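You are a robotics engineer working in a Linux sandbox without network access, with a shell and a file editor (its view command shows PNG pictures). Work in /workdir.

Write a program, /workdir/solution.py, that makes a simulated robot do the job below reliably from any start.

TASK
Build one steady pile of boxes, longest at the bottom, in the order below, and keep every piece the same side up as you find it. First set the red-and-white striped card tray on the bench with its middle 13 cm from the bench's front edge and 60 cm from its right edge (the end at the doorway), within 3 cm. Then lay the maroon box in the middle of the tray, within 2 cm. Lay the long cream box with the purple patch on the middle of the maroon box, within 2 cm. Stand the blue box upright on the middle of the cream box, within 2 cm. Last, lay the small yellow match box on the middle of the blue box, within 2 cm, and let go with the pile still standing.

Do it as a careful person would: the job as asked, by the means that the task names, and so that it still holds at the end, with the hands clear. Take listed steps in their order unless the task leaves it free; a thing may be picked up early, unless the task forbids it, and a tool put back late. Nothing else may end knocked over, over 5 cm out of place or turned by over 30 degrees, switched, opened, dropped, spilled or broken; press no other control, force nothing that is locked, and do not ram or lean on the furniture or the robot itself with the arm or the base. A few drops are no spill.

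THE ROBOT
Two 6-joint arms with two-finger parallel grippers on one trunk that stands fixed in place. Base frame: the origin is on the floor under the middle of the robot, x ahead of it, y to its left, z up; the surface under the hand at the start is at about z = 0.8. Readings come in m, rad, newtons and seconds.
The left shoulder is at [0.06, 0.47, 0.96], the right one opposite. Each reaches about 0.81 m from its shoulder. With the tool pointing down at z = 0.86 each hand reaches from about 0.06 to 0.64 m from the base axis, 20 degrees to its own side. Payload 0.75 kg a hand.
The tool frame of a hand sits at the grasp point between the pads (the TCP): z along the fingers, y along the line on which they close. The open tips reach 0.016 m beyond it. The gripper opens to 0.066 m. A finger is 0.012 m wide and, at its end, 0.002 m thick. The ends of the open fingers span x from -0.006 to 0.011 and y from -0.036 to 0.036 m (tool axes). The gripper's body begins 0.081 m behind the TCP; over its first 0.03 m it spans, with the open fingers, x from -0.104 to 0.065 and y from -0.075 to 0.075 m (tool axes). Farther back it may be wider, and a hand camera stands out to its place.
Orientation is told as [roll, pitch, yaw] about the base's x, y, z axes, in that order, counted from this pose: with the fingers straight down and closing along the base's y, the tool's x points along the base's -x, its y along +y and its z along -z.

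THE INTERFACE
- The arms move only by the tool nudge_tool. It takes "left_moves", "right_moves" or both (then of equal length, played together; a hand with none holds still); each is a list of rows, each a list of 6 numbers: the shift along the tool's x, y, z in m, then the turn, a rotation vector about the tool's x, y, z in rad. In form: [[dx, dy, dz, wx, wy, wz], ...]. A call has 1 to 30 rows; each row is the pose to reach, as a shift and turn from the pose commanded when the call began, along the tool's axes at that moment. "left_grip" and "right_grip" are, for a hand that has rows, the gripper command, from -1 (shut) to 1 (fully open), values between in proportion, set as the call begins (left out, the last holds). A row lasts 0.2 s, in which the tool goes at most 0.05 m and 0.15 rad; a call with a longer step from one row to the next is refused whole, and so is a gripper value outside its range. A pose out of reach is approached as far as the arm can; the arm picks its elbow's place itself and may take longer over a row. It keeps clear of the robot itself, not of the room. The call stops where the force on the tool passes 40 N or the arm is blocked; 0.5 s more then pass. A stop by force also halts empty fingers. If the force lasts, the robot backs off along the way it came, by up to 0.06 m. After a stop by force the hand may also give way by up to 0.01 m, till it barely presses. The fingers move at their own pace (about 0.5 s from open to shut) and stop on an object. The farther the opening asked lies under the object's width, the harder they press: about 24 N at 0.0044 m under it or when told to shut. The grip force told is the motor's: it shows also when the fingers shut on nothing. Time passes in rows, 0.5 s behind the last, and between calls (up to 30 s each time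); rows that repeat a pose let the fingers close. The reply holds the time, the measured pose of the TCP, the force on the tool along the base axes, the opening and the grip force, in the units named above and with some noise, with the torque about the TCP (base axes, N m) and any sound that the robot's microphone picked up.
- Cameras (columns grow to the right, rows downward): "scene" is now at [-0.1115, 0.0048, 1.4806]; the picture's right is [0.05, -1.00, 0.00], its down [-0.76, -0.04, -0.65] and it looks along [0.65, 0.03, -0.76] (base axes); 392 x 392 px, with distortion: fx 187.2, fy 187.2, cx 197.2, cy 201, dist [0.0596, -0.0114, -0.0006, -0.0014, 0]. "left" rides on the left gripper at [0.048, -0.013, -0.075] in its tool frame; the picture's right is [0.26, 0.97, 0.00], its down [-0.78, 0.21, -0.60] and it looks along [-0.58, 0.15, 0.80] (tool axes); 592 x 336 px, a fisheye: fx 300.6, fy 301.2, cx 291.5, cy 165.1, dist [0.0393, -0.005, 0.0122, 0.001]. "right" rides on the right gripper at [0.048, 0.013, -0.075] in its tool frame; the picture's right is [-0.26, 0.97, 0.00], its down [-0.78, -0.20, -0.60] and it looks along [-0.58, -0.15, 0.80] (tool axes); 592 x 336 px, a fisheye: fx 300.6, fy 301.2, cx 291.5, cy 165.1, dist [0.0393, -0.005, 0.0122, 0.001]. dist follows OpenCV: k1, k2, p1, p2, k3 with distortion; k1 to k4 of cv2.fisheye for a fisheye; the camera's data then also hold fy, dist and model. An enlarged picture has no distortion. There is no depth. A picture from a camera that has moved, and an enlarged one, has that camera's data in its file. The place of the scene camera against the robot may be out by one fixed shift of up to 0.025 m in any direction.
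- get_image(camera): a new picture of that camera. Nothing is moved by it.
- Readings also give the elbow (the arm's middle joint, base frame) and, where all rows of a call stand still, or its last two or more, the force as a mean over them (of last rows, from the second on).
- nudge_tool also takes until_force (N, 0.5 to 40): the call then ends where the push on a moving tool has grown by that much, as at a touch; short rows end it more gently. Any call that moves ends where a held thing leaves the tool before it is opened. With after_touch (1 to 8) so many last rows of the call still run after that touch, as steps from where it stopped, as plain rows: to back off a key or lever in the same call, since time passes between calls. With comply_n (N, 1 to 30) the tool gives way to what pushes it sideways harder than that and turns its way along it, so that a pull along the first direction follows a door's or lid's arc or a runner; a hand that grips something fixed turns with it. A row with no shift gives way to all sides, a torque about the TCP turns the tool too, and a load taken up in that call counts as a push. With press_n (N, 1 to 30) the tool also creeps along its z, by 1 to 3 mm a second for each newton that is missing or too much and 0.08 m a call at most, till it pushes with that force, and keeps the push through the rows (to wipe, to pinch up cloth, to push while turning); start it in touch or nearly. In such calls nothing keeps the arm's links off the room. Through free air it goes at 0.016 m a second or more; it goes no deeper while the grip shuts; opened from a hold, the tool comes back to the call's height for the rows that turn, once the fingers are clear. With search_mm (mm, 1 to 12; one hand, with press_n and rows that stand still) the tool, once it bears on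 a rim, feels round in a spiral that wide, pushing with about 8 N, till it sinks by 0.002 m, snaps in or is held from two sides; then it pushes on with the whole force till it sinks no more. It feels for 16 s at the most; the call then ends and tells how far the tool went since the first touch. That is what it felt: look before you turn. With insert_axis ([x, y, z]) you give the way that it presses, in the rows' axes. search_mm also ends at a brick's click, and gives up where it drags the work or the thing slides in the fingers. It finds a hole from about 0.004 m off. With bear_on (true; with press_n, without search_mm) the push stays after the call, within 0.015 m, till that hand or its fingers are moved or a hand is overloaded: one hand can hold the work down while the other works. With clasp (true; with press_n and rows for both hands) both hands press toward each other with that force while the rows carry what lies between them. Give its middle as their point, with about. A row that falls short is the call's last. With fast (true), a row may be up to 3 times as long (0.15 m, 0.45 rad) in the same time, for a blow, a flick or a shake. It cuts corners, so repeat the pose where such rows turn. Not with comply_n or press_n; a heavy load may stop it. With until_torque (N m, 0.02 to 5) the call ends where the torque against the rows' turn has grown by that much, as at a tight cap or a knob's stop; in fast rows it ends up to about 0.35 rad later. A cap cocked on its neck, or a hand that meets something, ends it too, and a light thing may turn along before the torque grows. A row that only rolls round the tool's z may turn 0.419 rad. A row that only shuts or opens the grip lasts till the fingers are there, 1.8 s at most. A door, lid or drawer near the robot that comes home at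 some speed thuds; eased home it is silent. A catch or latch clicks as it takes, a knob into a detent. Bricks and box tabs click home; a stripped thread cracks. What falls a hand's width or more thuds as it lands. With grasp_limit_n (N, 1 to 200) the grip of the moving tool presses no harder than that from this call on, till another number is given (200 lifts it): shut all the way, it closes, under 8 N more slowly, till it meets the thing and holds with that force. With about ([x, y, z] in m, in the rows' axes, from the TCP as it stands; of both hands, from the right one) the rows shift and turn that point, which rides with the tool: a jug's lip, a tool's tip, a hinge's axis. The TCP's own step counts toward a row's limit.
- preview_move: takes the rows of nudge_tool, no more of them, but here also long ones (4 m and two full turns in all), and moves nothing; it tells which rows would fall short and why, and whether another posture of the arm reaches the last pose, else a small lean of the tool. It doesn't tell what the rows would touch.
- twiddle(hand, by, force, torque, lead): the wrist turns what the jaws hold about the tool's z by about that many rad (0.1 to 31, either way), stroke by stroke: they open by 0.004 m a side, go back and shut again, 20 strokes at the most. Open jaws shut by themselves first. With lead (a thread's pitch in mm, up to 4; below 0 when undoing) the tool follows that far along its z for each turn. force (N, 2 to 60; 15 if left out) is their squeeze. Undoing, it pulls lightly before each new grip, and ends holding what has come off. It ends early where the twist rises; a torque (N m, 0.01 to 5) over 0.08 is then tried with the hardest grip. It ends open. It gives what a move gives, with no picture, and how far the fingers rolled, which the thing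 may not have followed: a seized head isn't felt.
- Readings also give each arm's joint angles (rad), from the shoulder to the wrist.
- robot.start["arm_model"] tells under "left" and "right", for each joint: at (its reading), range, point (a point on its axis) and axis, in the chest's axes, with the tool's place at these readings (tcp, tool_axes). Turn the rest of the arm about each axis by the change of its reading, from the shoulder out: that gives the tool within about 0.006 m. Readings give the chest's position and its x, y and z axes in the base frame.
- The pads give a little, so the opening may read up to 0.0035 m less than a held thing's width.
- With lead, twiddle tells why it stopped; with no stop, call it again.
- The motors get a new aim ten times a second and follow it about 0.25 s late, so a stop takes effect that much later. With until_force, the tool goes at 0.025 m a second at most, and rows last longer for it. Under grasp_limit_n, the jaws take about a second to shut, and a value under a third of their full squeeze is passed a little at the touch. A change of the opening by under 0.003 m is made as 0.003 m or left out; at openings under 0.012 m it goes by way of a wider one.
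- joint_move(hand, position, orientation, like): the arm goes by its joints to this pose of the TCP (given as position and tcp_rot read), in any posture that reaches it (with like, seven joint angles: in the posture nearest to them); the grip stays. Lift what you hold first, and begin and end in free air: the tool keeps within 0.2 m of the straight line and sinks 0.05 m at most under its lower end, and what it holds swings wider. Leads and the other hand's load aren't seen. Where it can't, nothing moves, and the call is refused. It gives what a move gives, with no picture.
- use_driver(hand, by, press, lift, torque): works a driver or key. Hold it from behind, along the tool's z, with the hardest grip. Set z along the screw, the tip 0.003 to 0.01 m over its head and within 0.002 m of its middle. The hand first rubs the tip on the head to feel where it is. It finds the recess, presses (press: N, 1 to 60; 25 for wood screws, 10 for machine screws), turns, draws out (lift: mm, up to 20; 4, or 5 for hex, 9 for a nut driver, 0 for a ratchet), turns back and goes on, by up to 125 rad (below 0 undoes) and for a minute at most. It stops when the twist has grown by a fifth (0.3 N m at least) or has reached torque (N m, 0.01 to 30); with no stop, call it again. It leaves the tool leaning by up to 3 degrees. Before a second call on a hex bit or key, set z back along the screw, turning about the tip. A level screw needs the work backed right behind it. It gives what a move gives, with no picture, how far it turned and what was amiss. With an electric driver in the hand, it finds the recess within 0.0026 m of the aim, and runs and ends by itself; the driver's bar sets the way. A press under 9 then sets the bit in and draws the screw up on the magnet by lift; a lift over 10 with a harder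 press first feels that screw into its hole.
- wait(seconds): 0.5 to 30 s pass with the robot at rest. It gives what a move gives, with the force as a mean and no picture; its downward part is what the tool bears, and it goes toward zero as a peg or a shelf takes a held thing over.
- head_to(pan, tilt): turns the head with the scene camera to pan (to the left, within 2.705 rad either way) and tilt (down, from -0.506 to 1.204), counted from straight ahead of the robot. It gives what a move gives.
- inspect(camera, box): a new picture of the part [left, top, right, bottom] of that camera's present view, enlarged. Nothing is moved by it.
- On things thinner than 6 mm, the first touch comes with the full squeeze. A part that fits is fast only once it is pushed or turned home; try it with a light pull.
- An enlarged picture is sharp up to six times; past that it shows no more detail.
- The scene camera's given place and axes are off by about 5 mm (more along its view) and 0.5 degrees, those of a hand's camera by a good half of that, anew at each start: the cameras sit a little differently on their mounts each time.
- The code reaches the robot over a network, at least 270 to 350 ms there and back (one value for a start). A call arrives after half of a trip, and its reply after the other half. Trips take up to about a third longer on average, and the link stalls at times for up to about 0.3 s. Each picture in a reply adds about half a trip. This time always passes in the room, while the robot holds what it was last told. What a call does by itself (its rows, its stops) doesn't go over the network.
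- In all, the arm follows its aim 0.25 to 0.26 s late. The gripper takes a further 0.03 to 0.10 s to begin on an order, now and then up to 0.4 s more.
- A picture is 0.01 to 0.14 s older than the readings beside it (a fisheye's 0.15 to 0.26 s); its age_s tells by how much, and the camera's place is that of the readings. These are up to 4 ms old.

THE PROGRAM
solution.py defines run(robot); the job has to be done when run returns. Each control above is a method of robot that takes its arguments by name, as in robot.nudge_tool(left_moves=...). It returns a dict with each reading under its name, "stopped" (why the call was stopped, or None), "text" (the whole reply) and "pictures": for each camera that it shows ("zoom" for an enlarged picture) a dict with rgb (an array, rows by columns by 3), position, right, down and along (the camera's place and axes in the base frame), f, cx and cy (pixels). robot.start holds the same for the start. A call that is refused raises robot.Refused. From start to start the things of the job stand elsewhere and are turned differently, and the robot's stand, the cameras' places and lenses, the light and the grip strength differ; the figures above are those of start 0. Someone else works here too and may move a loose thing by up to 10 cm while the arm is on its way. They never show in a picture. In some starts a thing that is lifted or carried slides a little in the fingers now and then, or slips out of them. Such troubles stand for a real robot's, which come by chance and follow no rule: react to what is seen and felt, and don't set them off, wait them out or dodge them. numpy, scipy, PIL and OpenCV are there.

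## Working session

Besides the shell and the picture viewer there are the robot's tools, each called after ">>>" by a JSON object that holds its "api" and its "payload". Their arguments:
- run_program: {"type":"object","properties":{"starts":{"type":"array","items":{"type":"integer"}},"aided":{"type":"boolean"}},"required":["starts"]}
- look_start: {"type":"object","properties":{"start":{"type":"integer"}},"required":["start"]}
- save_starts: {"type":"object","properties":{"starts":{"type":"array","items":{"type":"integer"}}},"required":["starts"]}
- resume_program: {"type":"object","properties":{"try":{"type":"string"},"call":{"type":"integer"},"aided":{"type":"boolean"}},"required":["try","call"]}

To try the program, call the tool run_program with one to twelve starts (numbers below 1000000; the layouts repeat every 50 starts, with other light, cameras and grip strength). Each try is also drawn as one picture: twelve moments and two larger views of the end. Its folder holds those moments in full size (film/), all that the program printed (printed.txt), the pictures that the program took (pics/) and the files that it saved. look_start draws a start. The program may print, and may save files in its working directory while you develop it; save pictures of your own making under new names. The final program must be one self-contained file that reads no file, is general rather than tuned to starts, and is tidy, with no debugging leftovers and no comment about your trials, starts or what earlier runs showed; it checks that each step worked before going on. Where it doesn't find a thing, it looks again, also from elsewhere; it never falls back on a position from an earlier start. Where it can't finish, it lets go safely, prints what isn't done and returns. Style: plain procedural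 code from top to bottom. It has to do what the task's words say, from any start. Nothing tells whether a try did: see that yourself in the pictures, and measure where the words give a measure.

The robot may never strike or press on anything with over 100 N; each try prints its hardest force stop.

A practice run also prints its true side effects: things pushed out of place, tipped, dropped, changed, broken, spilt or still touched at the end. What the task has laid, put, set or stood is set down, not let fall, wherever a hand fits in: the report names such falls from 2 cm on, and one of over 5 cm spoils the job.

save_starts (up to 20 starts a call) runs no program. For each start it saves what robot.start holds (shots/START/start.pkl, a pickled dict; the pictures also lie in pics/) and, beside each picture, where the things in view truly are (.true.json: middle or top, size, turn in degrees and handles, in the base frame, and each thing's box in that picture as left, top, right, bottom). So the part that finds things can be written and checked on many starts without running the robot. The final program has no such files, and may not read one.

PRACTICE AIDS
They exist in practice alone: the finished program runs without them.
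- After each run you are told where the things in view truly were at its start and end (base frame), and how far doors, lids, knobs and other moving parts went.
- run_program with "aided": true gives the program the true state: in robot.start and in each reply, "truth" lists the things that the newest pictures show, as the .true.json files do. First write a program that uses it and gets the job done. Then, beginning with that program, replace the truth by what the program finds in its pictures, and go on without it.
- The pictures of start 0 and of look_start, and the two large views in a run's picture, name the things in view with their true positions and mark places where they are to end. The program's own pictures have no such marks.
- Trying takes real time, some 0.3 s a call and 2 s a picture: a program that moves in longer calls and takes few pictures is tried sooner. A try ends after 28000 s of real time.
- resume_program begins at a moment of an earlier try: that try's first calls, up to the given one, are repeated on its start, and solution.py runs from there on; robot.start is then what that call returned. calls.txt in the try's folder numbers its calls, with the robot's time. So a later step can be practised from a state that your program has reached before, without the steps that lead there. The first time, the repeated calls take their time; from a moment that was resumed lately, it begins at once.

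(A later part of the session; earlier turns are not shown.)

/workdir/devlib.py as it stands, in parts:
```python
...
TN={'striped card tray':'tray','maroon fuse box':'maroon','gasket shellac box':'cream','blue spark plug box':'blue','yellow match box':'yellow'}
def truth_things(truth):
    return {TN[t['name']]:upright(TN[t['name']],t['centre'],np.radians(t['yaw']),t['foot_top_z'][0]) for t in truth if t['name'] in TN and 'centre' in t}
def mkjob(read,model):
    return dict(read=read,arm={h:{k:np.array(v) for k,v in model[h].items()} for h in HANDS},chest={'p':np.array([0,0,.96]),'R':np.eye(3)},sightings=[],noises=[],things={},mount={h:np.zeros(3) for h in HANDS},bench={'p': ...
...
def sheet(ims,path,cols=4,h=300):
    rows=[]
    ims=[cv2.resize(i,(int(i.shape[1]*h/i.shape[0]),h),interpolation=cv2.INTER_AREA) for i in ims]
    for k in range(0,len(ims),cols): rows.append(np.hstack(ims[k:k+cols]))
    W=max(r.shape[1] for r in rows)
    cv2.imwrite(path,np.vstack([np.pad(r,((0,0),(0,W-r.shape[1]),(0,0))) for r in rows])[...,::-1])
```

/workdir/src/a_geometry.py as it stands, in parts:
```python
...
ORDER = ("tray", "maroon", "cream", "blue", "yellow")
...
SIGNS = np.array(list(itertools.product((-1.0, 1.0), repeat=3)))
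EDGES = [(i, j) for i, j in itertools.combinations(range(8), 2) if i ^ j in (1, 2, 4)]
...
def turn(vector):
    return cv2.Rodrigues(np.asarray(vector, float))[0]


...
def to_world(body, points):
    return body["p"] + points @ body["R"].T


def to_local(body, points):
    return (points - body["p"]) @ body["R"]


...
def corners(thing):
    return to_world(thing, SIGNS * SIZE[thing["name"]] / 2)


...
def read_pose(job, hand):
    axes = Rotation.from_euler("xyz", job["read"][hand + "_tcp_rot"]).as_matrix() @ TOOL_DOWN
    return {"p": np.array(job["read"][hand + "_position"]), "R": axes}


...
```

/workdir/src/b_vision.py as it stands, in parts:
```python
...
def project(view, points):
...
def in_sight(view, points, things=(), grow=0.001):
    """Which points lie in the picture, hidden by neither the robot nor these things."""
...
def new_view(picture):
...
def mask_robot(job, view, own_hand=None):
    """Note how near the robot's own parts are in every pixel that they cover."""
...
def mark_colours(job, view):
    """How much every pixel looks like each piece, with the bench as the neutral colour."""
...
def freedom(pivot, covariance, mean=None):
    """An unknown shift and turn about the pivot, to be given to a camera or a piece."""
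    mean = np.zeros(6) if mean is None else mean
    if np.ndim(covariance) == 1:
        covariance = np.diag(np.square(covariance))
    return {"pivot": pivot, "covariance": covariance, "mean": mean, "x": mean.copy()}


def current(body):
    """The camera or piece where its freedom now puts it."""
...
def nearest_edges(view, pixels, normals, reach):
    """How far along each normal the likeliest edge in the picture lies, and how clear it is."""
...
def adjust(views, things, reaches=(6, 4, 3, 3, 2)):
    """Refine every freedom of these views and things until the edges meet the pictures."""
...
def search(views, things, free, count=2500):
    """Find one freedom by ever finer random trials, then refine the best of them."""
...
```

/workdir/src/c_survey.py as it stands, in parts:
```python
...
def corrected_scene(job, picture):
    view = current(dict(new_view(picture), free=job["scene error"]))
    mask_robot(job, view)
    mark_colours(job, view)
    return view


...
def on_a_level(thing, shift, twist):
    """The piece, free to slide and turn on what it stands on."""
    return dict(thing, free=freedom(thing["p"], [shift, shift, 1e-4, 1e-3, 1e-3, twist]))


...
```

```bash
cd /workdir && cat src/c_survey.py && cat devlib.py && cat t9.py && cat t10.py
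```

```text
# ---------------------------------------------------------------- taking pictures

def scene_view(job, place, size):
    """An enlarged scene picture, `size` pixels of the whole view wide, around a place."""
    whole = job["whole scene"]
    limit = np.array(whole["rgb"].shape[1::-1]) - size
    left, top = (int(v) for v in np.clip(project(whole, place) - size / 2, 0, limit))
    reply = job["robot"].inspect(camera="scene", box=[left, top, left + size, top + size])
    return corrected_scene(job, reply["pictures"]["zoom"])


def corrected_scene(job, picture):
    view = current(dict(new_view(picture), free=job["scene error"]))
    mask_robot(job, view)
    mark_colours(job, view)
    return view


def wide_views(job):
    """Overlapping pictures of the front of the bench."""
    places = [to_world(job["bench"], np.array([0.13, along, 0.0])) for along in (0.24, 0.62, 1.0)]
    return [scene_view(job, place, 140) for place in places]


def hand_view(job, hand):
    """A hand camera's picture, free to be off by as much as that hand may be."""
    view = new_view(job["robot"].get_image(camera=hand)["pictures"][hand])
    pose = read_pose(job, hand)
    view["p"] = view["p"] + pose["R"] @ job["mount"][hand]
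    mean, covariance = expected_error(job, hand, joint_angles(job, hand))
    view["free"] = freedom(pose["p"], covariance + np.diag([0.001] * 3 + [0.005] * 3) ** 2, mean)
    mask_robot(job, current(view), hand)
    view_now = current(view)
    mark_colours(job, view_now)
    view["colour"] = view_now["colour"]
    return view


def finger_view(job, hand, picture):
    """A picture of the open fingers, with the camera's pose in the tool's frame."""
    return relative(read_pose(job, hand), new_view(picture))


def calibrate_mount(job, hand, views):
    """Find from the fingers' outline how far the camera sits from its nominal place."""
    fingers = {"name": "fingers", "p": np.zeros(3), "R": np.eye(3)}
    free = freedom(np.zeros(3), [0.0025] * 3 + [1e-4] * 3)
    views = [dict(view, free=free) for view in views]
    search(views, [fingers], free)
    if agreement(views, fingers, [])["share"] > 0.55:
        job["mount"][hand] = free["x"][:3]


def sight_hand(job, hand, wanted=None):
    """Look with a hand and learn its error; None if the known pieces aren't where expected."""
    view = hand_view(job, hand)
    free, things = view["free"], list(job["things"].values())
    search([view], things, free)
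    fits = {thing["name"]: agreement([view], thing, things) for thing in things}
    met = sum(fit["met"] for fit in fits.values())
    if met < 15 or met < 0.5 * sum(fit["count"] for fit in fits.values()):
        return None
    if wanted and (fits[wanted]["count"] < 10 or fits[wanted]["share"] < 0.5):
        return None
    prior = np.linalg.inv(free["covariance"])
    evidence = np.linalg.inv(free["spread"]) - 0.999 * prior
    noise = np.linalg.inv(evidence)
    error = free["x"] + noise @ prior @ (free["x"] - free["mean"])
    learn_error(job, hand, error, noise + np.diag([0.0006] * 3 + [0.004] * 3) ** 2)
    return view


# ---------------------------------------------------------------- finding the bench and the pieces

def on_a_level(thing, shift, twist):
    """The piece, free to slide and turn on what it stands on."""
    return dict(thing, free=freedom(thing["p"], [shift, shift, 1e-4, 1e-3, 1e-3, twist]))


def likely_places(job, view, model, others):
    """The best few places and turns of a piece by its colour, from a top view of the picture."""
    cell = 0.004
    xs = job["bench"]["p"][0] + np.arange(-0.12, CLEAR_DEPTH + 0.2, cell)
    ys = job["bench"]["p"][1] + np.arange(-0.08, 1.4, cell)
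    height = model["p"][2]
    colour, seen = from_above(view, view["colour"][model["name"]], xs, ys, height)
    points = block(xs, ys, (height,))
    for other in others:
        seen &= ~hidden_by(other, view["p"], points).reshape(seen.shape)
    if seen.sum() < 100:
        return []
    evidence = np.where(seen, colour - 0.4, 0).astype(np.float32)
    sight = points[seen.ravel()].mean(0) - view["p"]
    found = []
    for yaw in np.arange(0, np.pi, np.pi / 18):
        shape = corners(dict(model, R=turn(yaw * UP) @ model["R"])) - model["p"]
        shadow = (shape - shape[:, 2:] * sight / sight[2])[:, 1::-1] / cell + 35
        inside = np.zeros((71, 71), np.uint8)
        cv2.fillConvexPoly(inside, cv2.convexHull(np.rint(shadow * 16).astype(np.int32)), 1, shift=4)
        around = cv2.dilate(inside, np.ones((9, 9), np.uint8)) - inside
        template = inside / inside.sum() - around / around.sum()
        match = cv2.filter2D(evidence, -1, template.astype(np.float32), borderType=cv2.BORDER_CONSTANT)
        for _ in range(3):
            i, j = np.unravel_index(match.argmax(), match.shape)
            found.append((match[i, j], np.array([xs[i], ys[j], height]), yaw))
            match[max(i - 12, 0):i + 13, max(j - 12, 0):j + 13] = -1
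    places = []
    for match, p, yaw in sorted(found, key=lambda entry: -entry[0]):
        if match > 0.25 and all(np.linalg.norm(p - place["p"]) > 0.04 for place in places):
            places.append(dict(model, p=p, R=turn(yaw * UP) @ model["R"], match=match))
    return places[:3]


def others_than(job, name):
    return [thing for thing in job["things"].values() if thing["name"] != name]


def fit_thing(job, views, thing, count=1200):
    """Fit a piece that has a freedom; the result carries how well the pictures agree."""
    things = others_than(job, thing["name"]) + [thing]
    search(views, things, thing["free"], count)
    fit = agreement(views, thing, things)
    convincing = fit["count"] >= 8 and fit["share"] > 0.5 and fit["colour"] > 0.45
    return dict(current(thing), fit=fit, merit=fit["share"] + 0.5 * fit["colour"], sure=convincing)


def fit_standing(job, views, thing, shift, twist):
    """Fit a piece on its level. The blue box is so nearly square that both ways round are tried."""
    best = fit_thing(job, views, on_a_level(thing, shift, twist))
    if thing["name"] == "blue" and tilt_of(thing) < 0.3:
        across = dict(best, R=turn(np.pi / 2 * UP) @ best["R"])
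        best = max(best, fit_thing(job, views, on_a_level(across, 0.002, 0.03)), key=lambda t: t["merit"])
    return best


def find_in(job, views, models):
    """The best convincing fit of any of these models of one piece, anywhere in the pictures."""
    places = [(place, view) for view in views for model in models
              for place in likely_places(job, view, model, others_than(job, model["name"]))]
    places.sort(key=lambda entry: -entry[0]["match"])
    fits = [fit_standing(job, [view], place, 0.006, 0.15) for place, view in places[:3 * len(models)]]
    fits = [fit for fit in fits if fit["sure"]]
    return max(fits, key=lambda fit: fit["merit"] + fit["match"], default=None)


def step_profiles(view, xs, ys, axis):
    """Colour steps along one base axis, in a top view of the bench."""
    picture, seen = from_above(view, view["contrast"], xs, ys, BENCH_Z)
    picture = cv2.GaussianBlur(picture, (0, 0), 1.0)
    seen = cv2.erode(seen.astype(np.uint8), np.ones((7, 7), np.uint8))
    return np.gradient(picture, axis=axis) * seen[..., None], seen


def line_strengths(steps, seen, slope, pieces):
    """For every row, the colour step that most of a line with this slope has."""
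    height, width = seen.shape
    shear = np.float32([[1, 0, 0], [slope, 1, -slope * width / 2]])
    flags = cv2.INTER_LINEAR | cv2.WARP_INVERSE_MAP
    steps = cv2.warpAffine(steps, shear, (width, height), flags=flags)
    seen = cv2.warpAffine(seen.astype(np.float32), shear, (width, height), flags=flags)
    strengths = [np.linalg.norm(steps[:, part].sum(1), axis=1) / (seen[:, part].sum(1) + 3)
                 for part in np.array_split(np.arange(width), pieces)]
    return np.median(strengths, axis=0)


def find_bench(job, views):
    """The bench's front right corner, with x pointing into the bench and y along its front."""
    cell = 0.002
    behind = np.median([thing["p"][0] for thing in job["things"].values()]) - 0.03
    xs, ys = np.arange(behind - 0.25, behind, cell), np.arange(-0.5, 0.5, cell)
    steps, seen = (sum(layers) for layers in zip(*[step_profiles(view, xs, ys, 0) for view in views]))
    slope = max(np.arange(-0.2, 0.2, 0.004), key=lambda s: np.sum(line_strengths(steps, seen, s, 9) ** 2))
    strength = line_strengths(steps, seen, slope, 9)
    peaks = (strength[1:-1] > strength[2:]) & (strength[1:-1] >= strength[:-2]) & (strength[1:-1] > FRONT_STEP)
    if not peaks.any():
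        return None
    front = np.array([xs[1:-1][peaks].max(), ys.mean(), BENCH_Z])
    axes = turn(-np.arctan(slope) * UP)
    xs, ys = front[0] - 0.6 * slope + np.arange(0.02, 0.2, cell), np.arange(-0.95, -0.35, cell)
    steps, seen = (sum(layers) for layers in zip(*[step_profiles(view, xs, ys, 1) for view in views]))
    strength = line_strengths(steps.transpose(1, 0, 2).copy(), seen.T.copy(), -slope, 5)
    if strength.max() < 4 * FRONT_STEP:
        return None
    right = np.array([xs.mean(), ys[strength.argmax()], BENCH_Z])
    return {"p": front + axes[:, 1] * ((right - front) @ axes[:, 1]), "R": axes}


def calibrate_scene(job, views):
    """The pieces' known sizes give the scene camera's true height and lean over the bench."""
    free = freedom(views[0]["p"], [0.015, 0.015, 0.015, 0.006, 0.006, 0.006])
    views = [dict(view, free=free) for view in views]
    things = [on_a_level(thing, 0.05, 0.1) for thing in job["things"].values()]
    adjust(views, things, (4, 4, 3, 3, 3, 2, 2))
    job["scene error"] = free
    job["things"] = {thing["name"]: current(thing) for thing in things}
    return [current(view) for view in views]


import pickle,json,sys,time
exec(''.join(open('/workdir/src/'+f).read() for f in ('a_geometry.py','b_vision.py','c_survey.py')))
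np.set_printoptions(precision=3,suppress=True,linewidth=170)
TN={'striped card tray':'tray','maroon fuse box':'maroon','gasket shellac box':'cream','blue spark plug box':'blue','yellow match box':'yellow'}
def truth_things(truth):
    return {TN[t['name']]:upright(TN[t['name']],t['centre'],np.radians(t['yaw']),t['foot_top_z'][0]) for t in truth if t['name'] in TN and 'centre' in t}
def mkjob(read,model):
    return dict(read=read,arm={h:{k:np.array(v) for k,v in model[h].items()} for h in HANDS},chest={'p':np.array([0,0,.96]),'R':np.eye(3)},sightings=[],noises=[],things={},mount={h:np.zeros(3) for h in HANDS},bench={'p':np.array([0.28,-0.6,0.8]),'R':np.eye(3)},**{'scene error':None})
def overlay(view,things,sc=1):
    view=current(view);things=[current(t) for t in things]
    im=view['rgb'].copy();m=np.isfinite(view['robot depth']);im[m]=(im[m]*0.8+np.array([40,0,40])).astype(np.uint8)
    im=cv2.resize(im,None,fx=sc,fy=sc,interpolation=cv2.INTER_CUBIC)
    for t in things:
        for u in visible_edges(view,t,things)[1]: cv2.circle(im,tuple(np.int32(((u+.5)*sc-.5)*16)),14,(0,255,0),-1,cv2.LINE_AA,4)
    return im
def sheet(ims,path,cols=4,h=300):
    rows=[]
    ims=[cv2.resize(i,(int(i.shape[1]*h/i.shape[0]),h),interpolation=cv2.INTER_AREA) for i in ims]
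    for k in range(0,len(ims),cols): rows.append(np.hstack(ims[k:k+cols]))
    W=max(r.shape[1] for r in rows)
    cv2.imwrite(path,np.vstack([np.pad(r,((0,0),(0,W-r.shape[1]),(0,0))) for r in rows])[...,::-1])
from devlib import *
import devlib
class Fake:
    def get_image(s,camera): return {'pictures':{camera:s.pic}}
for s in (0,2,5,6):
    log,tr,model=pickle.load(open(f'runs/004_start{s}/log.pkl','rb'))
    T=truth_things(tr);job=mkjob(log[0]['read'],model);t0=time.time()
    wide=[corrected_scene(job,l['pic']) for l in log if l['name'] in('wide',)]
    for n in('tray','cream','blue','maroon','yellow'):
        f=find_in(job,wide,[upright(n,(0,0),0,BENCH_Z)])
        if f: job['things'][n]=f
        else: print('missing',n)
    close={TN[l['name'][2:]]:corrected_scene(job,l['pic']) for l in log if l['name'][:2]=='z '}
    for n in list(job['things']): job['things'][n]=fit_standing(job,[close[n]],job['things'][n],0.003,0.05)
    views=calibrate_scene(job,list(close.values())+wide)
    cor=corrected_scene(job,[l['pic'] for l in log if l['name']=='corner'][0])
    job['bench']=find_bench(job,views[5:]+[cor])
    strip=[t for t in tr if t['name']=='bench front strip'][0]['top']
    print(s,'scene',job['scene error']['x'],'bench err',(job['bench']['p']-np.array(strip)-[-0.13,-0.63,0])*1000,np.degrees(yaw_of(job['bench'])),'t %.1f'%(time.time()-t0))
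    for n,t in job['things'].items(): print('   ',n,(t['p']-T[n]['p'])*1000,'yaw %.1f'%np.degrees(wrap(yaw_of(t)-yaw_of(T[n]),np.pi)),{k:round(float(v),2) for k,v in t['fit'].items()})
    job['robot']=Fake();ims=[];t0=time.time()
    st=pickle.load(open(f'shots/{s}/start.pkl','rb'))
    for h in HANDS:
        job['read']=st;calibrate_mount(job,h,[finger_view(job,h,st['pictures'][h])])
    print('   mount',job['mount']['left']*1000,job['mount']['right']*1000)
    for l in log:
        hand=l['name'].split()[0]
        if hand not in HANDS: continue
        job['read']=l['read'];job['robot'].pic=l['pic']
        v=sight_hand(job,hand)
        if v is None: print('   ',l['name'],'FAILED');continue
        d=v['free']['x']-v['free']['mean']
        print('    %-28s'%l['name'],'innov',np.round(d[:3]*1000,1),np.round(np.degrees(d[3:]),1),'prior sd',np.round(np.sqrt(np.diag(v['free']['covariance']))[:3]*1000,1),[(n[0],int(f['count']),round(f['share'],2),round(float(f['colour']),2)) for n,t in job['things'].items() for f in [agreement([v],t,list(job['things'].values()))] if f['count']>8].__repr__().replace('np.float64','').replace(' ',''))
        ims.append(overlay(v,job['things'].values()))
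    print('   t %.1f'%(time.time()-t0));sheet(ims,f'v/b{s}.png',3)
from devlib import *
from plt import scatter
ims=[];pl=[]
for s in (0,2,5,6):
    log,tr,model=pickle.load(open(f'runs/004_start{s}/log.pkl','rb'))
    T=truth_things(tr);job=mkjob(log[0]['read'],model)
    wide=[corrected_scene(job,l['pic']) for l in log if l['name'] in('wide',)]
    for n in('tray','cream','blue','maroon','yellow'): job['things'][n]=find_in(job,wide,[upright(n,(0,0),0,BENCH_Z)])
    close={TN[l['name'][2:]]:corrected_scene(job,l['pic']) for l in log if l['name'][:2]=='z '}
    t=fit_standing(job,[close['tray']],job['things']['tray'],0.003,0.05)
    ims.append(overlay(close['tray'],[t],2)[100:700,150:650])
    xs,ys=np.arange(0.15,0.45,0.002),np.arange(-.5,.5,0.002)
    steps,seen=(sum(l) for l in zip(*[step_profiles(v,xs,ys,0) for v in wide]))
    slope=max(np.arange(-0.2,0.2,0.004),key=lambda s:np.sum(line_strengths(steps,seen,s,9)**2))
    pl.append(scatter([(xs,np.minimum(line_strengths(steps,seen,slope,9),0.2))],'s%d %.3f'%(s,slope),500,250))
cv2.imwrite('v/a.png',cv2.resize(np.vstack([np.hstack(ims)[...,::-1],np.hstack(pl)]),None,fx=.8,fy=.8,interpolation=cv2.INTER_AREA))
```

```bash
cd /workdir && cat base.py && cat exp3.py && ls runs runs/004_start0 && cat lst.py && python3 lst.py | head -40
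```

```text
import numpy as np, cv2, pickle, time
from scipy.spatial.transform import Rotation
def rot(v): return Rotation.from_rotvec(v).as_matrix()
def rotvec(R): return Rotation.from_matrix(R).as_rotvec()
DOWN=np.diag([-1.,1.,-1.])
def tool_axes(heading,lean): return rot([0,0,heading])@rot([0,-lean,0])@DOWN
def read_pose(r,hand):
    return np.array(r[hand+'_position']),Rotation.from_euler('xyz',r[hand+'_tcp_rot']).as_matrix()@DOWN
def project(cam,P):
    P=np.atleast_2d(P)-cam['position']
    x=P@cam['right'];y=P@cam['down'];z=P@cam['along']
    m=cam.get('model');f=cam['f'];fy=cam.get('fy',f)
    if m=='fisheye':
        r=np.hypot(x,y)+1e-12;t=np.arctan2(r,z);k=cam['dist']
        td=t*(1+k[0]*t**2+k[1]*t**4+k[2]*t**6+k[3]*t**8)
        a=x/r*td;b=y/r*td
    else:
        a=x/z;b=y/z
        if m=='radial':
            k1,k2,p1,p2,k3=cam['dist'];r2=a*a+b*b;s=1+k1*r2+k2*r2**2+k3*r2**3
            a,b=a*s+2*p1*a*b+p2*(r2+2*a*a),b*s+p1*(r2+2*b*b)+2*p2*a*b
    return np.stack([f*a+cam['cx'],fy*b+cam['cy']],1)
def fk(model,q,chest=np.array([0,0,0.96])):
    R=np.eye(3);t=np.zeros(3);axes=[];pts=[]
    for a,p,q0,qi in zip(model['axis'],model['point'],model['at'],q):
        a=np.array(a);p=np.array(p)
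        axes.append(R@a);pts.append(R@p+t+chest)
        if not a.any(): continue
        Ri=rot(a/np.linalg.norm(a)*(qi-q0))
        t=t+R@(p-Ri@p);R=R@Ri
    return R@np.array(model['tcp'])+t+chest,R@np.array(model['tool_axes']).T,np.array(axes),np.array(pts)
def ik(model,p,R,q):
    q=np.array(q,float);lo,hi=np.array(model['range']).T
    for i in range(60):
        p1,R1,ax,pt=fk(model,q)
        e=np.r_[p-p1,0.2*rotvec(R@R1.T)]
        if np.linalg.norm(e)<2e-4: break
        J=np.vstack([np.cross(ax,p1-pt).T,0.2*ax.T])
        dq=J.T@np.linalg.solve(J@J.T+1e-4*np.eye(6),e)
        q=np.clip(q+dq*min(1,0.4/np.abs(dq).max()),lo,hi)
    return q,np.linalg.norm(e)
def rows_to(r,hand,p,R,step=0.035,turn=0.11,n=None):
    p0,R0=read_pose(r,hand)
    d=R0.T@(p-p0);w=rotvec(R0.T@R)
    n=n or int(max(1,np.ceil(np.linalg.norm(d)/step),np.ceil(np.linalg.norm(w)/turn)))
    return [list(map(float,np.r_[d,w]*k/n)) for k in range(1,n+1)]
def run(robot):
    r=robot.start;out=[];rng=np.random.default_rng(1)
    cmd={h:(read_pose(r,h)[0],DOWN.copy()) for h in('left','right')}
    def go(T,hold=0):
        kw={};n=1
        for h,(p,R) in T.items():
            p0,R0=cmd[h];d=R0.T@(p-p0);w=rotvec(R0.T@R);kw[h]=np.r_[d,w]
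            n=int(max(n,np.ceil(np.linalg.norm(d)/0.03),np.ceil(np.linalg.norm(w)/0.1)))
        r=robot.nudge_tool(**{h+'_moves':[list(map(float,v*min(k,n)/n)) for k in range(1,n+1+hold)] for h,v in kw.items()})
        cmd.update(T)
        out.append((dict(cmd),{k:v for k,v in r.items() if k not in('truth',)},hold))
    go(dict(cmd))
    for i in range(9):
        base={}
        for h,s in(('left',1),('right',-1)):
            d=rng.uniform(0.35,0.58);a=-s*rng.uniform(0.1,0.65)
            base[h]=(np.array([0.06+d*np.cos(a),s*0.47+d*np.sin(a),rng.uniform(0.93,1.0)]),tool_axes(a+rng.uniform(-.8,.8),np.clip((d-0.4)*3,0,0.6)))
        go(base)
        for k in range(9):
            s=rng.choice([0.003,0.01,0.02])
            go({h:(p+rng.normal(0,s,3)*[1,1,0.6],rot(rng.normal(0,s*2,3))@R) for h,(p,R) in base.items()},hold=int(rng.choice([0,0,4])))
    pickle.dump((out,robot.start),open('log.pkl','wb'))
runs:
003_start0
004_start0
004_start2
004_start4
004_start5
004_start6
004_start9
005_start9
006_start5
006_start9

runs/004_start0:
calls.txt
film
film.png
log.pkl
pics
printed.txt
solution.py
import json,glob,pickle,sys
import numpy as np
for s in range(50):
    try: d=pickle.load(open(f'shots/{s}/start.pkl','rb'))
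    except: continue
    T={}
    for c in ['scene','left','right']:
        t=json.load(open(f'shots/{s}/pics/000_{c}.true.json'))
        for x in t['things']:
            T[x['name']+('_top' if 'top' in x else '')]=x
    print('==',s,d['left_position'],d['right_position'],d['head pan, tilt'],d['pictures']['scene']['position'],d['chest position'])
    for n in ['bench front strip_top','striped card tray','maroon fuse box','gasket shellac box','blue spark plug box','yellow match box']:
        x=T.get(n)
        if x is None: print('  ',n,'missing'); continue
        print('  %-24s'%n,x.get('centre',x.get('top')),x['size'],x['yaw'],x.get('tilt'))
== 0 [0.2678, 0.1128, 1.0847] [0.3609, -0.2112, 1.0391] [0.049, 0.869] [-0.1115  0.0048  1.4806] [-0.0001, 0.0001, 0.96]
  bench front strip_top    [0.41, 0.03, 0.8] [1.16, 0.25] -90.0 None
  striped card tray        [0.397, 0.333, 0.81] [0.188, 0.108, 0.021] 0.0 0
  maroon fuse box          [0.45, -0.202, 0.82] [0.13, 0.055, 0.04] -90.0 0
  gasket shellac box       [0.361, -0.189, 0.818] [0.124, 0.032, 0.036] -90.0 0
  blue spark plug box      [0.42, 0.089, 0.844] [0.046, 0.05, 0.088] 85.0 0
  yellow match box         [0.343, 0.064, 0.807] [0.05, 0.036, 0.015] -18.0 0
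== 1 [0.3368, 0.1089, 1.0045] [0.3099, -0.1722, 1.075] [0.056, 1.033] [-0.1249  0.0047  1.466 ] [0.0001, 0.0001, 0.96]
  bench front strip_top    [0.41, 0.03, 0.8] [1.16, 0.25] -90.0 None
  striped card tray        [0.388, 0.345, 0.81] [0.188, 0.108, 0.021] 0.0 0
  maroon fuse box          [0.487, -0.245, 0.82] [0.13, 0.055, 0.04] -90.0 0
  gasket shellac box       [0.345, -0.301, 0.818] [0.124, 0.032, 0.036] -90.0 0
  blue spark plug box      [0.46, 0.011, 0.844] [0.046, 0.05, 0.088] 0.0 0
  yellow match box         [0.366, 0.015, 0.807] [0.05, 0.036, 0.015] 35.0 0
== 2 [0.2809, 0.0727, 1.0789] [0.4006, -0.2294, 1.0053] [0.07, 0.998] [-0.1219  0.006   1.4689] [-0.0, -0.0001, 0.96]
  bench front strip_top    [0.41, 0.03, 0.8] [1.16, 0.25] -90.0 None
  striped card tray        [0.412, 0.384, 0.81] [0.188, 0.108, 0.021] 0.0 0
  maroon fuse box          [0.508, -0.192, 0.82] [0.13, 0.055, 0.04] -90.0 0
  gasket shellac box       [0.389, -0.223, 0.818] [0.124, 0.032, 0.036] -90.0 0
  blue spark plug box      [0.442, 0.107, 0.844] [0.046, 0.05, 0.088] 27.0 0
  yellow match box         [0.3, -0.011, 0.807] [0.05, 0.036, 0.015] 95.0 0
== 3 [0.3247, 0.1416, 1.0347] [0.2707, -0.1043, 1.0744] [0.112, 1.028] [-0.1248  0.0092  1.4664] [0.0, -0.0, 0.9601]
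  bench front strip_top    [0.41, 0.08, 0.8] [1.16, 0.25] -90.0 None
  striped card tray        [0.419, 0.323, 0.81] [0.188, 0.108, 0.021] 0.0 0
  maroon fuse box          [0.437, -0.15, 0.82] [0.13, 0.055, 0.04] -90.0 0
  gasket shellac box       [0.346, -0.204, 0.818] [0.124, 0.032, 0.036] -90.0 0
  blue spark plug box      [0.491, 0.018, 0.844] [0.046, 0.05, 0.088] 84.0 0
  yellow match box         [0.369, 0.132, 0.807] [0.05, 0.036, 0.015] -56.0 0
== 4 [0.2661, 0.1168, 1.0759] [0.3258, -0.1379, 1.0047] [-0.093, 1.038] [-0.1256 -0.0075  1.4656] [0.0001, 0.0001, 0.96]
  bench front strip_top    [0.46, 0.08, 0.8] [1.16, 0.25] -90.0 None
  striped card tray        [0.441, 0.345, 0.81] [0.188, 0.108, 0.021] 0.0 0
  maroon fuse box          [0.463, -0.173, 0.82] [0.13, 0.055, 0.04] -90.0 0
  gasket shellac box       [0.402, -0.22, 0.818] [0.124, 0.032, 0.036] -90.0 0
  blue spark plug box      [0.441, 0.198, 0.844] [0.046, 0.05, 0.088] -21.0 0
  yellow match box         [0.409, 0.011, 0.807] [0.05, 0.036, 0.015] -65.0 0
== 5 [0.2874, 0.0389, 1.0372] [0.3928, -0.3289, 1.0693] [-0.03, 0.792] [-0.106  -0.0029  1.4881] [-0.0002, 0.0002, 0.96]
  bench front strip_top    [0.41, -0.02, 0.8] [1.16, 0.25] -90.0 None
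  striped card tray        [0.429, 0.28, 0.81] [0.188, 0.108, 0.021] 0.0 0
  maroon fuse box          [0.496, -0.228, 0.82] [0.13, 0.055, 0.04] -90.0 0
  gasket shellac box       [0.376, -0.316, 0.818] [0.124, 0.032, 0.036] -90.0 0Traceback (most recent call last):
  File "/workdir/lst.py", line 15, in <module>
    print('  %-24s'%n,x.get('centre',x.get('top')),x['size'],x['yaw'],x.get('tilt'))
    ~~~~~^^^^^^^^^^^^^^^^^^^^^^^^^^^^^^^^^^^^^^^^^^^^^^^^^^^^^^^^^^^^^^^^^^^^^^^^^^^
BrokenPipeError: [Errno 32] Broken pipe
```

View /workdir/start0/pics/000_scene.png

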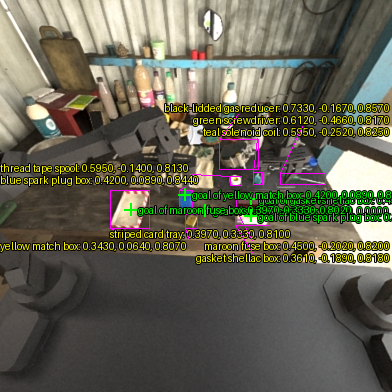

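```bash
cd /workdir && cat > t11.py <<'E'
from devlib import *
ims=[]
for s in (0,2,5,6):
    log,tr,model=pickle.load(open(f'runs/004_start{s}/log.pkl','rb'))
    print([l['name'] for l in log])
    for l in log:
        if l['name']=='z striped card tray': ims.append(l['pic']['rgb'])
    for l in log:
        if 'left' in l['name'] and 'tray' in l['name']: ims.append(l['pic']['rgb']);break
sheet(ims,'v/a.png',4,380)
E
python3 t11.py
```

```text
['scene', 'wide', 'wide', 'wide', 'corner', 'z striped card tray', 'z maroon fuse box', 'z gasket shellac box', 'z blue spark plug box', 'z yellow match box', 'right maroon fuse box 0', 'right maroon fuse box 1', 'right gasket shellac box 0', 'right gasket shellac box 1', 'right blue spark plug box 0', 'right blue spark plug box 1', 'left striped card tray 0', 'left striped card tray 1', 'left blue spark plug box 0', 'left blue spark plug box 1', 'left yellow match box 0', 'left yellow match box 1']
['scene', 'wide', 'wide', 'wide', 'corner', 'z striped card tray', 'z maroon fuse box', 'z gasket shellac box', 'z blue spark plug box', 'z yellow match box', 'right maroon fuse box 0', 'right maroon fuse box 1', 'right gasket shellac box 0', 'right gasket shellac box 1', 'right blue spark plug box 0', 'right blue spark plug box 1', 'left striped card tray 0', 'left striped card tray 1', 'left blue spark plug box 0', 'left blue spark plug box 1', 'left yellow match box 0', 'left yellow match box 1']
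['scene', 'wide', 'wide', 'wide', 'corner', 'z striped card tray', 'z maroon fuse box', 'z gasket shellac box', 'z blue spark plug box', 'z yellow match box', 'right maroon fuse box 0', 'right maroon fuse box 1', 'right gasket shellac box 0', 'right gasket shellac box 1', 'right blue spark plug box 0', 'right blue spark plug box 1', 'left striped card tray 0', 'left striped card tray 1', 'left blue spark plug box 0', 'left blue spark plug box 1', 'left yellow match box 0', 'left yellow match box 1']
['scene', 'wide', 'wide', 'wide', 'corner', 'z striped card tray', 'z maroon fuse box', 'z gasket shellac box', 'z blue spark plug box', 'z yellow match box', 'right maroon fuse box 0', 'right maroon fuse box 1', 'right gasket shellac box 0', 'right gasket shellac box 1', 'right blue spark plug box 0', 'right blue spark plug box 1', 'left striped card tray 0', 'left striped card tray 1', 'left blue spark plug box 0', 'left blue spark plug box 1', 'left yellow match box 0', 'left yellow match box 1']
```

View /workdir/v/a.png

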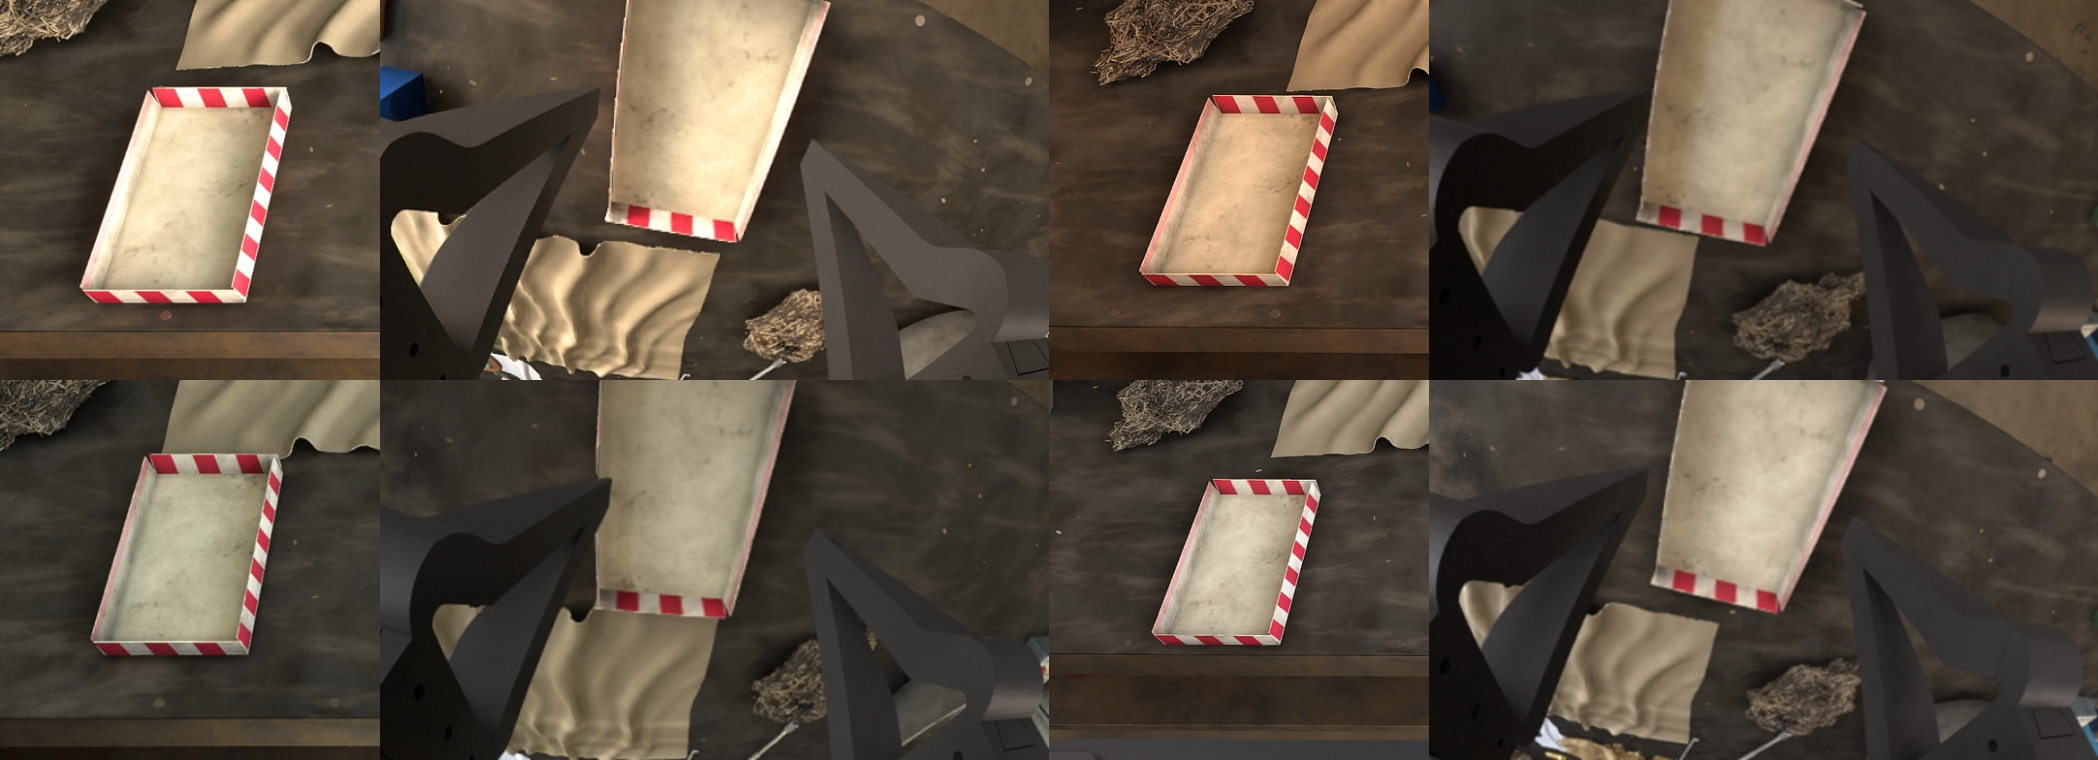

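```bash
cd /workdir && cat > t11.py <<'E'
from devlib import *
import devlib
ims=[]
for s in (0,2,5,6):
    log,tr,model=pickle.load(open(f'runs/004_start{s}/log.pkl','rb'))
    T=truth_things(tr);job=mkjob(log[0]['read'],model)
    close={TN[l['name'][2:]]:corrected_scene(job,l['pic']) for l in log if l['name'][:2]=='z '}
    wide=[corrected_scene(job,l['pic']) for l in log if l['name'] in('wide',)]
    boxes=[T[n] for n in ORDER[1:]]
    free=freedom(wide[0]['p'],[.015]*3+[.008]*3)
    V=[dict(v,free=free) for v in list(close.values())+wide]
    search(V,boxes,free);adjust(V,boxes);adjust(V,boxes+[on_a_level(T['tray'],1e-4,1e-4)][:0])
    print(s,free['x'],T['tray']['p'])
    v=current(V[0]);sc=3
    im=cv2.resize(v['rgb'],None,fx=sc,fy=sc,interpolation=cv2.INTER_CUBIC)
    P=project(v,corners(T['tray']));Q=np.int32(((P+.5)*sc-.5)*16)
    for i,j in EDGES: cv2.line(im,tuple(Q[i]),tuple(Q[j]),(0,255,0),1,cv2.LINE_AA,4)
    c=(P.mean(0)*sc).astype(int)
    ims.append(im[c[1]-380:c[1]+380,c[0]-350:c[0]+350])
sheet(ims,'v/a.png',2,700)
E
python3 t11.py
```

```text
0 [ 0.009  0.004 -0.011  0.008  0.003  0.003] [0.397 0.333 0.81 ]
2 [ 0.005  0.007 -0.005 -0.004  0.002  0.005] [0.412 0.384 0.81 ]
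5 [-0.013  0.005 -0.01  -0.001  0.004 -0.003] [0.429 0.28  0.81 ]
6 [-0.002  0.011 -0.009 -0.005  0.004  0.002] [0.384 0.372 0.81 ]
```

View /workdir/v/a.png

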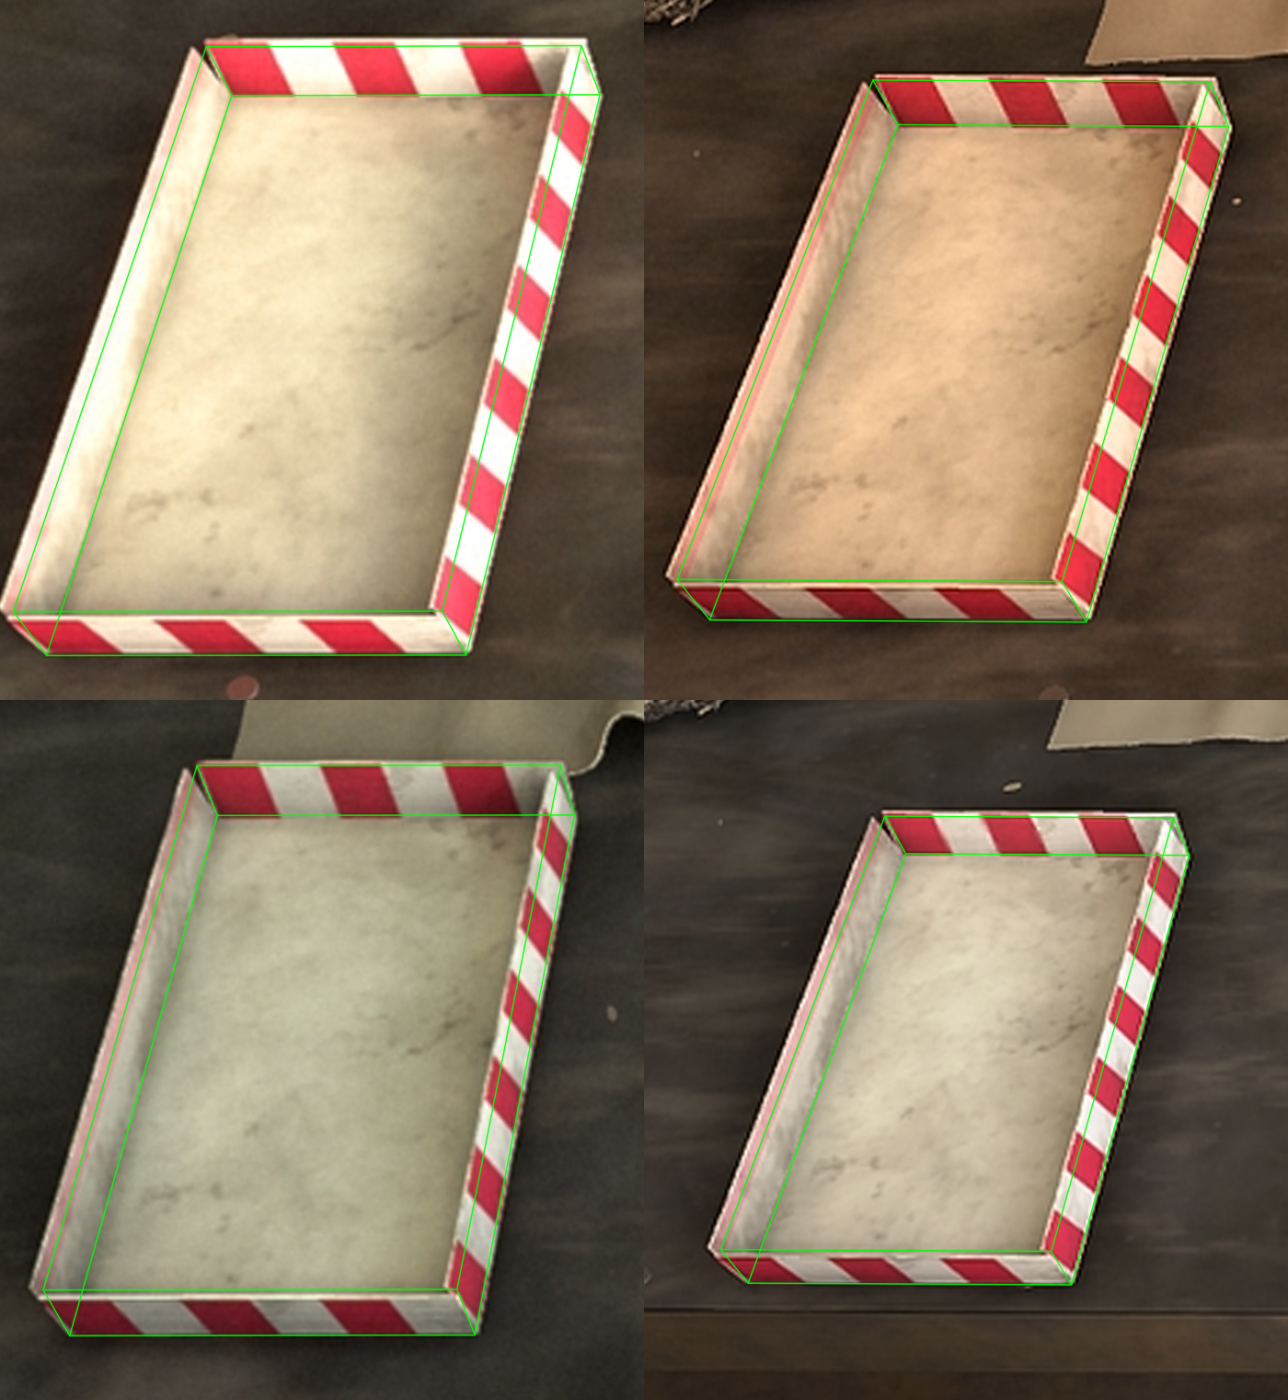

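```bash
cd /workdir && cat > t12.py <<'E'
from devlib import *
import devlib
from scipy.optimize import least_squares
data=[]
for s in (0,2,5,6):
    log,tr,model=pickle.load(open(f'runs/004_start{s}/log.pkl','rb'))
    T=truth_things(tr);job=mkjob(log[0]['read'],model)
    close={TN[l['name'][2:]]:corrected_scene(job,l['pic']) for l in log if l['name'][:2]=='z '}
    wide=[corrected_scene(job,l['pic']) for l in log if l['name'] in('wide',)]
    boxes=[T[n] for n in ORDER[1:]]
    free=freedom(wide[0]['p'],[.015]*3+[.008]*3)
    V=[dict(v,free=free) for v in list(close.values())+wide]
    search(V,boxes,free);adjust(V,boxes)
    data.append((current(V[0]),T['tray'],[1e-3]*3+[1e-4]*3,np.zeros(6)))
    for l in log:
        if 'left' in l['name'] and 'tray' in l['name']:
            job['read']=l['read'];v=new_view(l['pic']);mask_robot(job,v,'left');mark_colours(job,v)
            v['free']=freedom(read_pose(job,'left')['p'],[.008]*3+[.05]*3)
            search([v],[T['tray']],v['free'])
            data.append((current(v),T['tray'],[5e-3]*3+[3e-2]*3,np.zeros(6)))
# params: rim corner xy (4x2), base half xy, height
def verts(x):
    V=SIGNS*np.array([.094,.054,.0105])
    V[SIGNS[:,2]>0,:2]+=x[:8].reshape(4,2);V[SIGNS[:,2]<0,:2]+=SIGNS[SIGNS[:,2]<0,:2]*x[8:10];V[SIGNS[:,2]>0,2]+=x[10]
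    return V
def pts(v,t,x,sel=None):
    V=verts(x);eye=to_local(t,v['p']);half=np.array([.094,.054,.0105]);P=[];D=[];ids=[]
    for k,(i,j) in enumerate(EDGES):
        m=(SIGNS[i]+SIGNS[j])/2;f=(eye*m-half)[m!=0]/np.linalg.norm(eye-m*half)
        if m[2]==0 or f.max()<0 or (m[2]<0 and f.max()<0.15):continue
        if f.min()>0 and f.min()<0.15: continue
        for u in np.linspace(.08,.92,14):P.append(V[i]+u*(V[j]-V[i]));D.append(V[j]-V[i]);ids.append(k+(100 if f.min()>0 else 0))
    return to_world(t,np.array(P)),np.array(D)@t['R'].T,np.array(ids)
def vw(v,t,y):
    R=turn(y[3:]);return dict(v,p=t['p']+R@(v['p']-t['p'])+y[:3],R=R@v['R'])
X=np.zeros(11+6*len(data));X[[1,3,5,7]]=0.003
for it,reach in enumerate((7,6,5,4,3,3,3)):
    cor=[]
    for n,(v,t,sd,_) in enumerate(data):
        w=vw(v,t,X[11+6*n:17+6*n]);P,D,ids=pts(v,t,X[:11]);ok=in_sight(w,P);px=project(w,P);tg=project(w,P+1e-3*D)-px
        N=tg[:,::-1]*[-1,1]/np.linalg.norm(tg,axis=1)[:,None];d,c=nearest_edges(v,px,N,reach)
        cor.append((px+N*d[:,None],N,c*ok*np.where(ids>=100,0.5,1),ids))
    def res(X,split=False):
        r=[]
        for n,(v,t,sd,_) in enumerate(data):
            y=X[11+6*n:17+6*n];q,N,c,ids=cor[n]
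            r.append(((project(vw(v,t,y),pts(v,t,X[:11])[0])-q)*N).sum(1)*c)
            if not split:r.append(y/sd*2)
        return r if split else np.concatenate(r)
    X=least_squares(res,X,loss='soft_l1',f_scale=1,x_scale=1e-3,max_nfev=8).x
    print(np.round(X[:11]*1000,1))
print(SIGNS[SIGNS[:,2]>0])
for n,r in enumerate(res(X,True)):
    ids=cor[n][3];print(n,np.round(X[11+6*n:14+6*n]*1000,1),{int(k):round(float(np.median(np.abs(r[ids==k]))),1) for k in set(ids)})
ims=[]
for n,(v,t,sd,_) in enumerate(data):
    w=vw(v,t,X[11+6*n:17+6*n]);im=cv2.resize(v['rgb'],None,fx=2,fy=2,interpolation=cv2.INTER_CUBIC)
    for u in project(w,pts(v,t,X[:11])[0]):cv2.circle(im,tuple(np.int32(((u+.5)*2-.5)*16)),20,(0,255,0),-1,cv2.LINE_AA,4)
    ims.append(im)
sheet(ims[:6],'v/a.png',3,480)
E
python3 t12.py
```

```text
[-2.8  3.8 -3.4  3.3  3.5  3.3  3.1  3.2  0.4  0.5 -0.9]
[-3.1  3.7 -3.7  3.3  3.4  3.4  3.4  3.2  0.4  0.5 -0.8]
[-3.2  3.7 -3.8  3.2  3.2  3.4  3.2  3.1  0.4  0.5 -0.7]
[-3.2  3.7 -3.8  3.2  3.2  3.4  3.2  3.1  0.4  0.5 -0.7]
[-3.3  3.7 -3.9  3.2  3.2  3.4  3.2  3.1  0.4  0.5 -0.6]
[-3.2  3.7 -3.9  3.2  3.1  3.4  3.2  3.1  0.4  0.5 -0.6]
[-3.3  3.7 -3.9  3.2  3.2  3.3  3.2  3.1  0.4  0.5 -0.6]
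[[-1. -1.  1.]
 [-1.  1.  1.]
 [ 1. -1.  1.]
 [ 1.  1.  1.]]
0 [ 0.1 -0.1 -1. ] {1: 0.4, 2: 0.2, 7: 0.1, 104: 0.3, 103: 0.4, 10: 0.4}
1 [0.5 3.2 1.4] {10: 0.1, 4: 0.1, 7: 0.0}
2 [0.8 3.2 1.1] {10: 0.1, 3: 0.0, 4: 0.0, 7: 0.0}
3 [-0.6  0.   0.1] {1: 0.2, 2: 0.3, 7: 0.2, 104: 0.3, 103: 0.1, 10: 0.2}
4 [1.2 3.2 1.3] {10: 0.1, 4: 0.0, 7: 0.1}
5 [0.9 3.1 1.3] {10: 0.1, 3: 0.0, 4: 0.0, 7: 0.0}
6 [ 0.1 -0.2  0.1] {1: 0.4, 2: 0.1, 7: 0.2, 104: 0.4, 103: 0.2, 10: 0.5}
7 [1.  3.2 1.3] {10: 0.8, 4: 0.0, 7: 0.0}
8 [0.9 3.2 1.4] {10: 0.4, 3: 0.0, 4: 0.0, 7: 0.0}
9 [ 0.  -0.5 -0.5] {1: 0.3, 2: 0.1, 7: 0.1, 104: 0.3, 103: 0.2, 10: 0.1}
10 [0.1 3.1 1.5] {10: 0.1, 4: 0.1, 7: 0.1}
11 [0.4 3.1 1.4] {10: 0.1, 3: 0.0, 4: 0.0, 7: 0.1}
```

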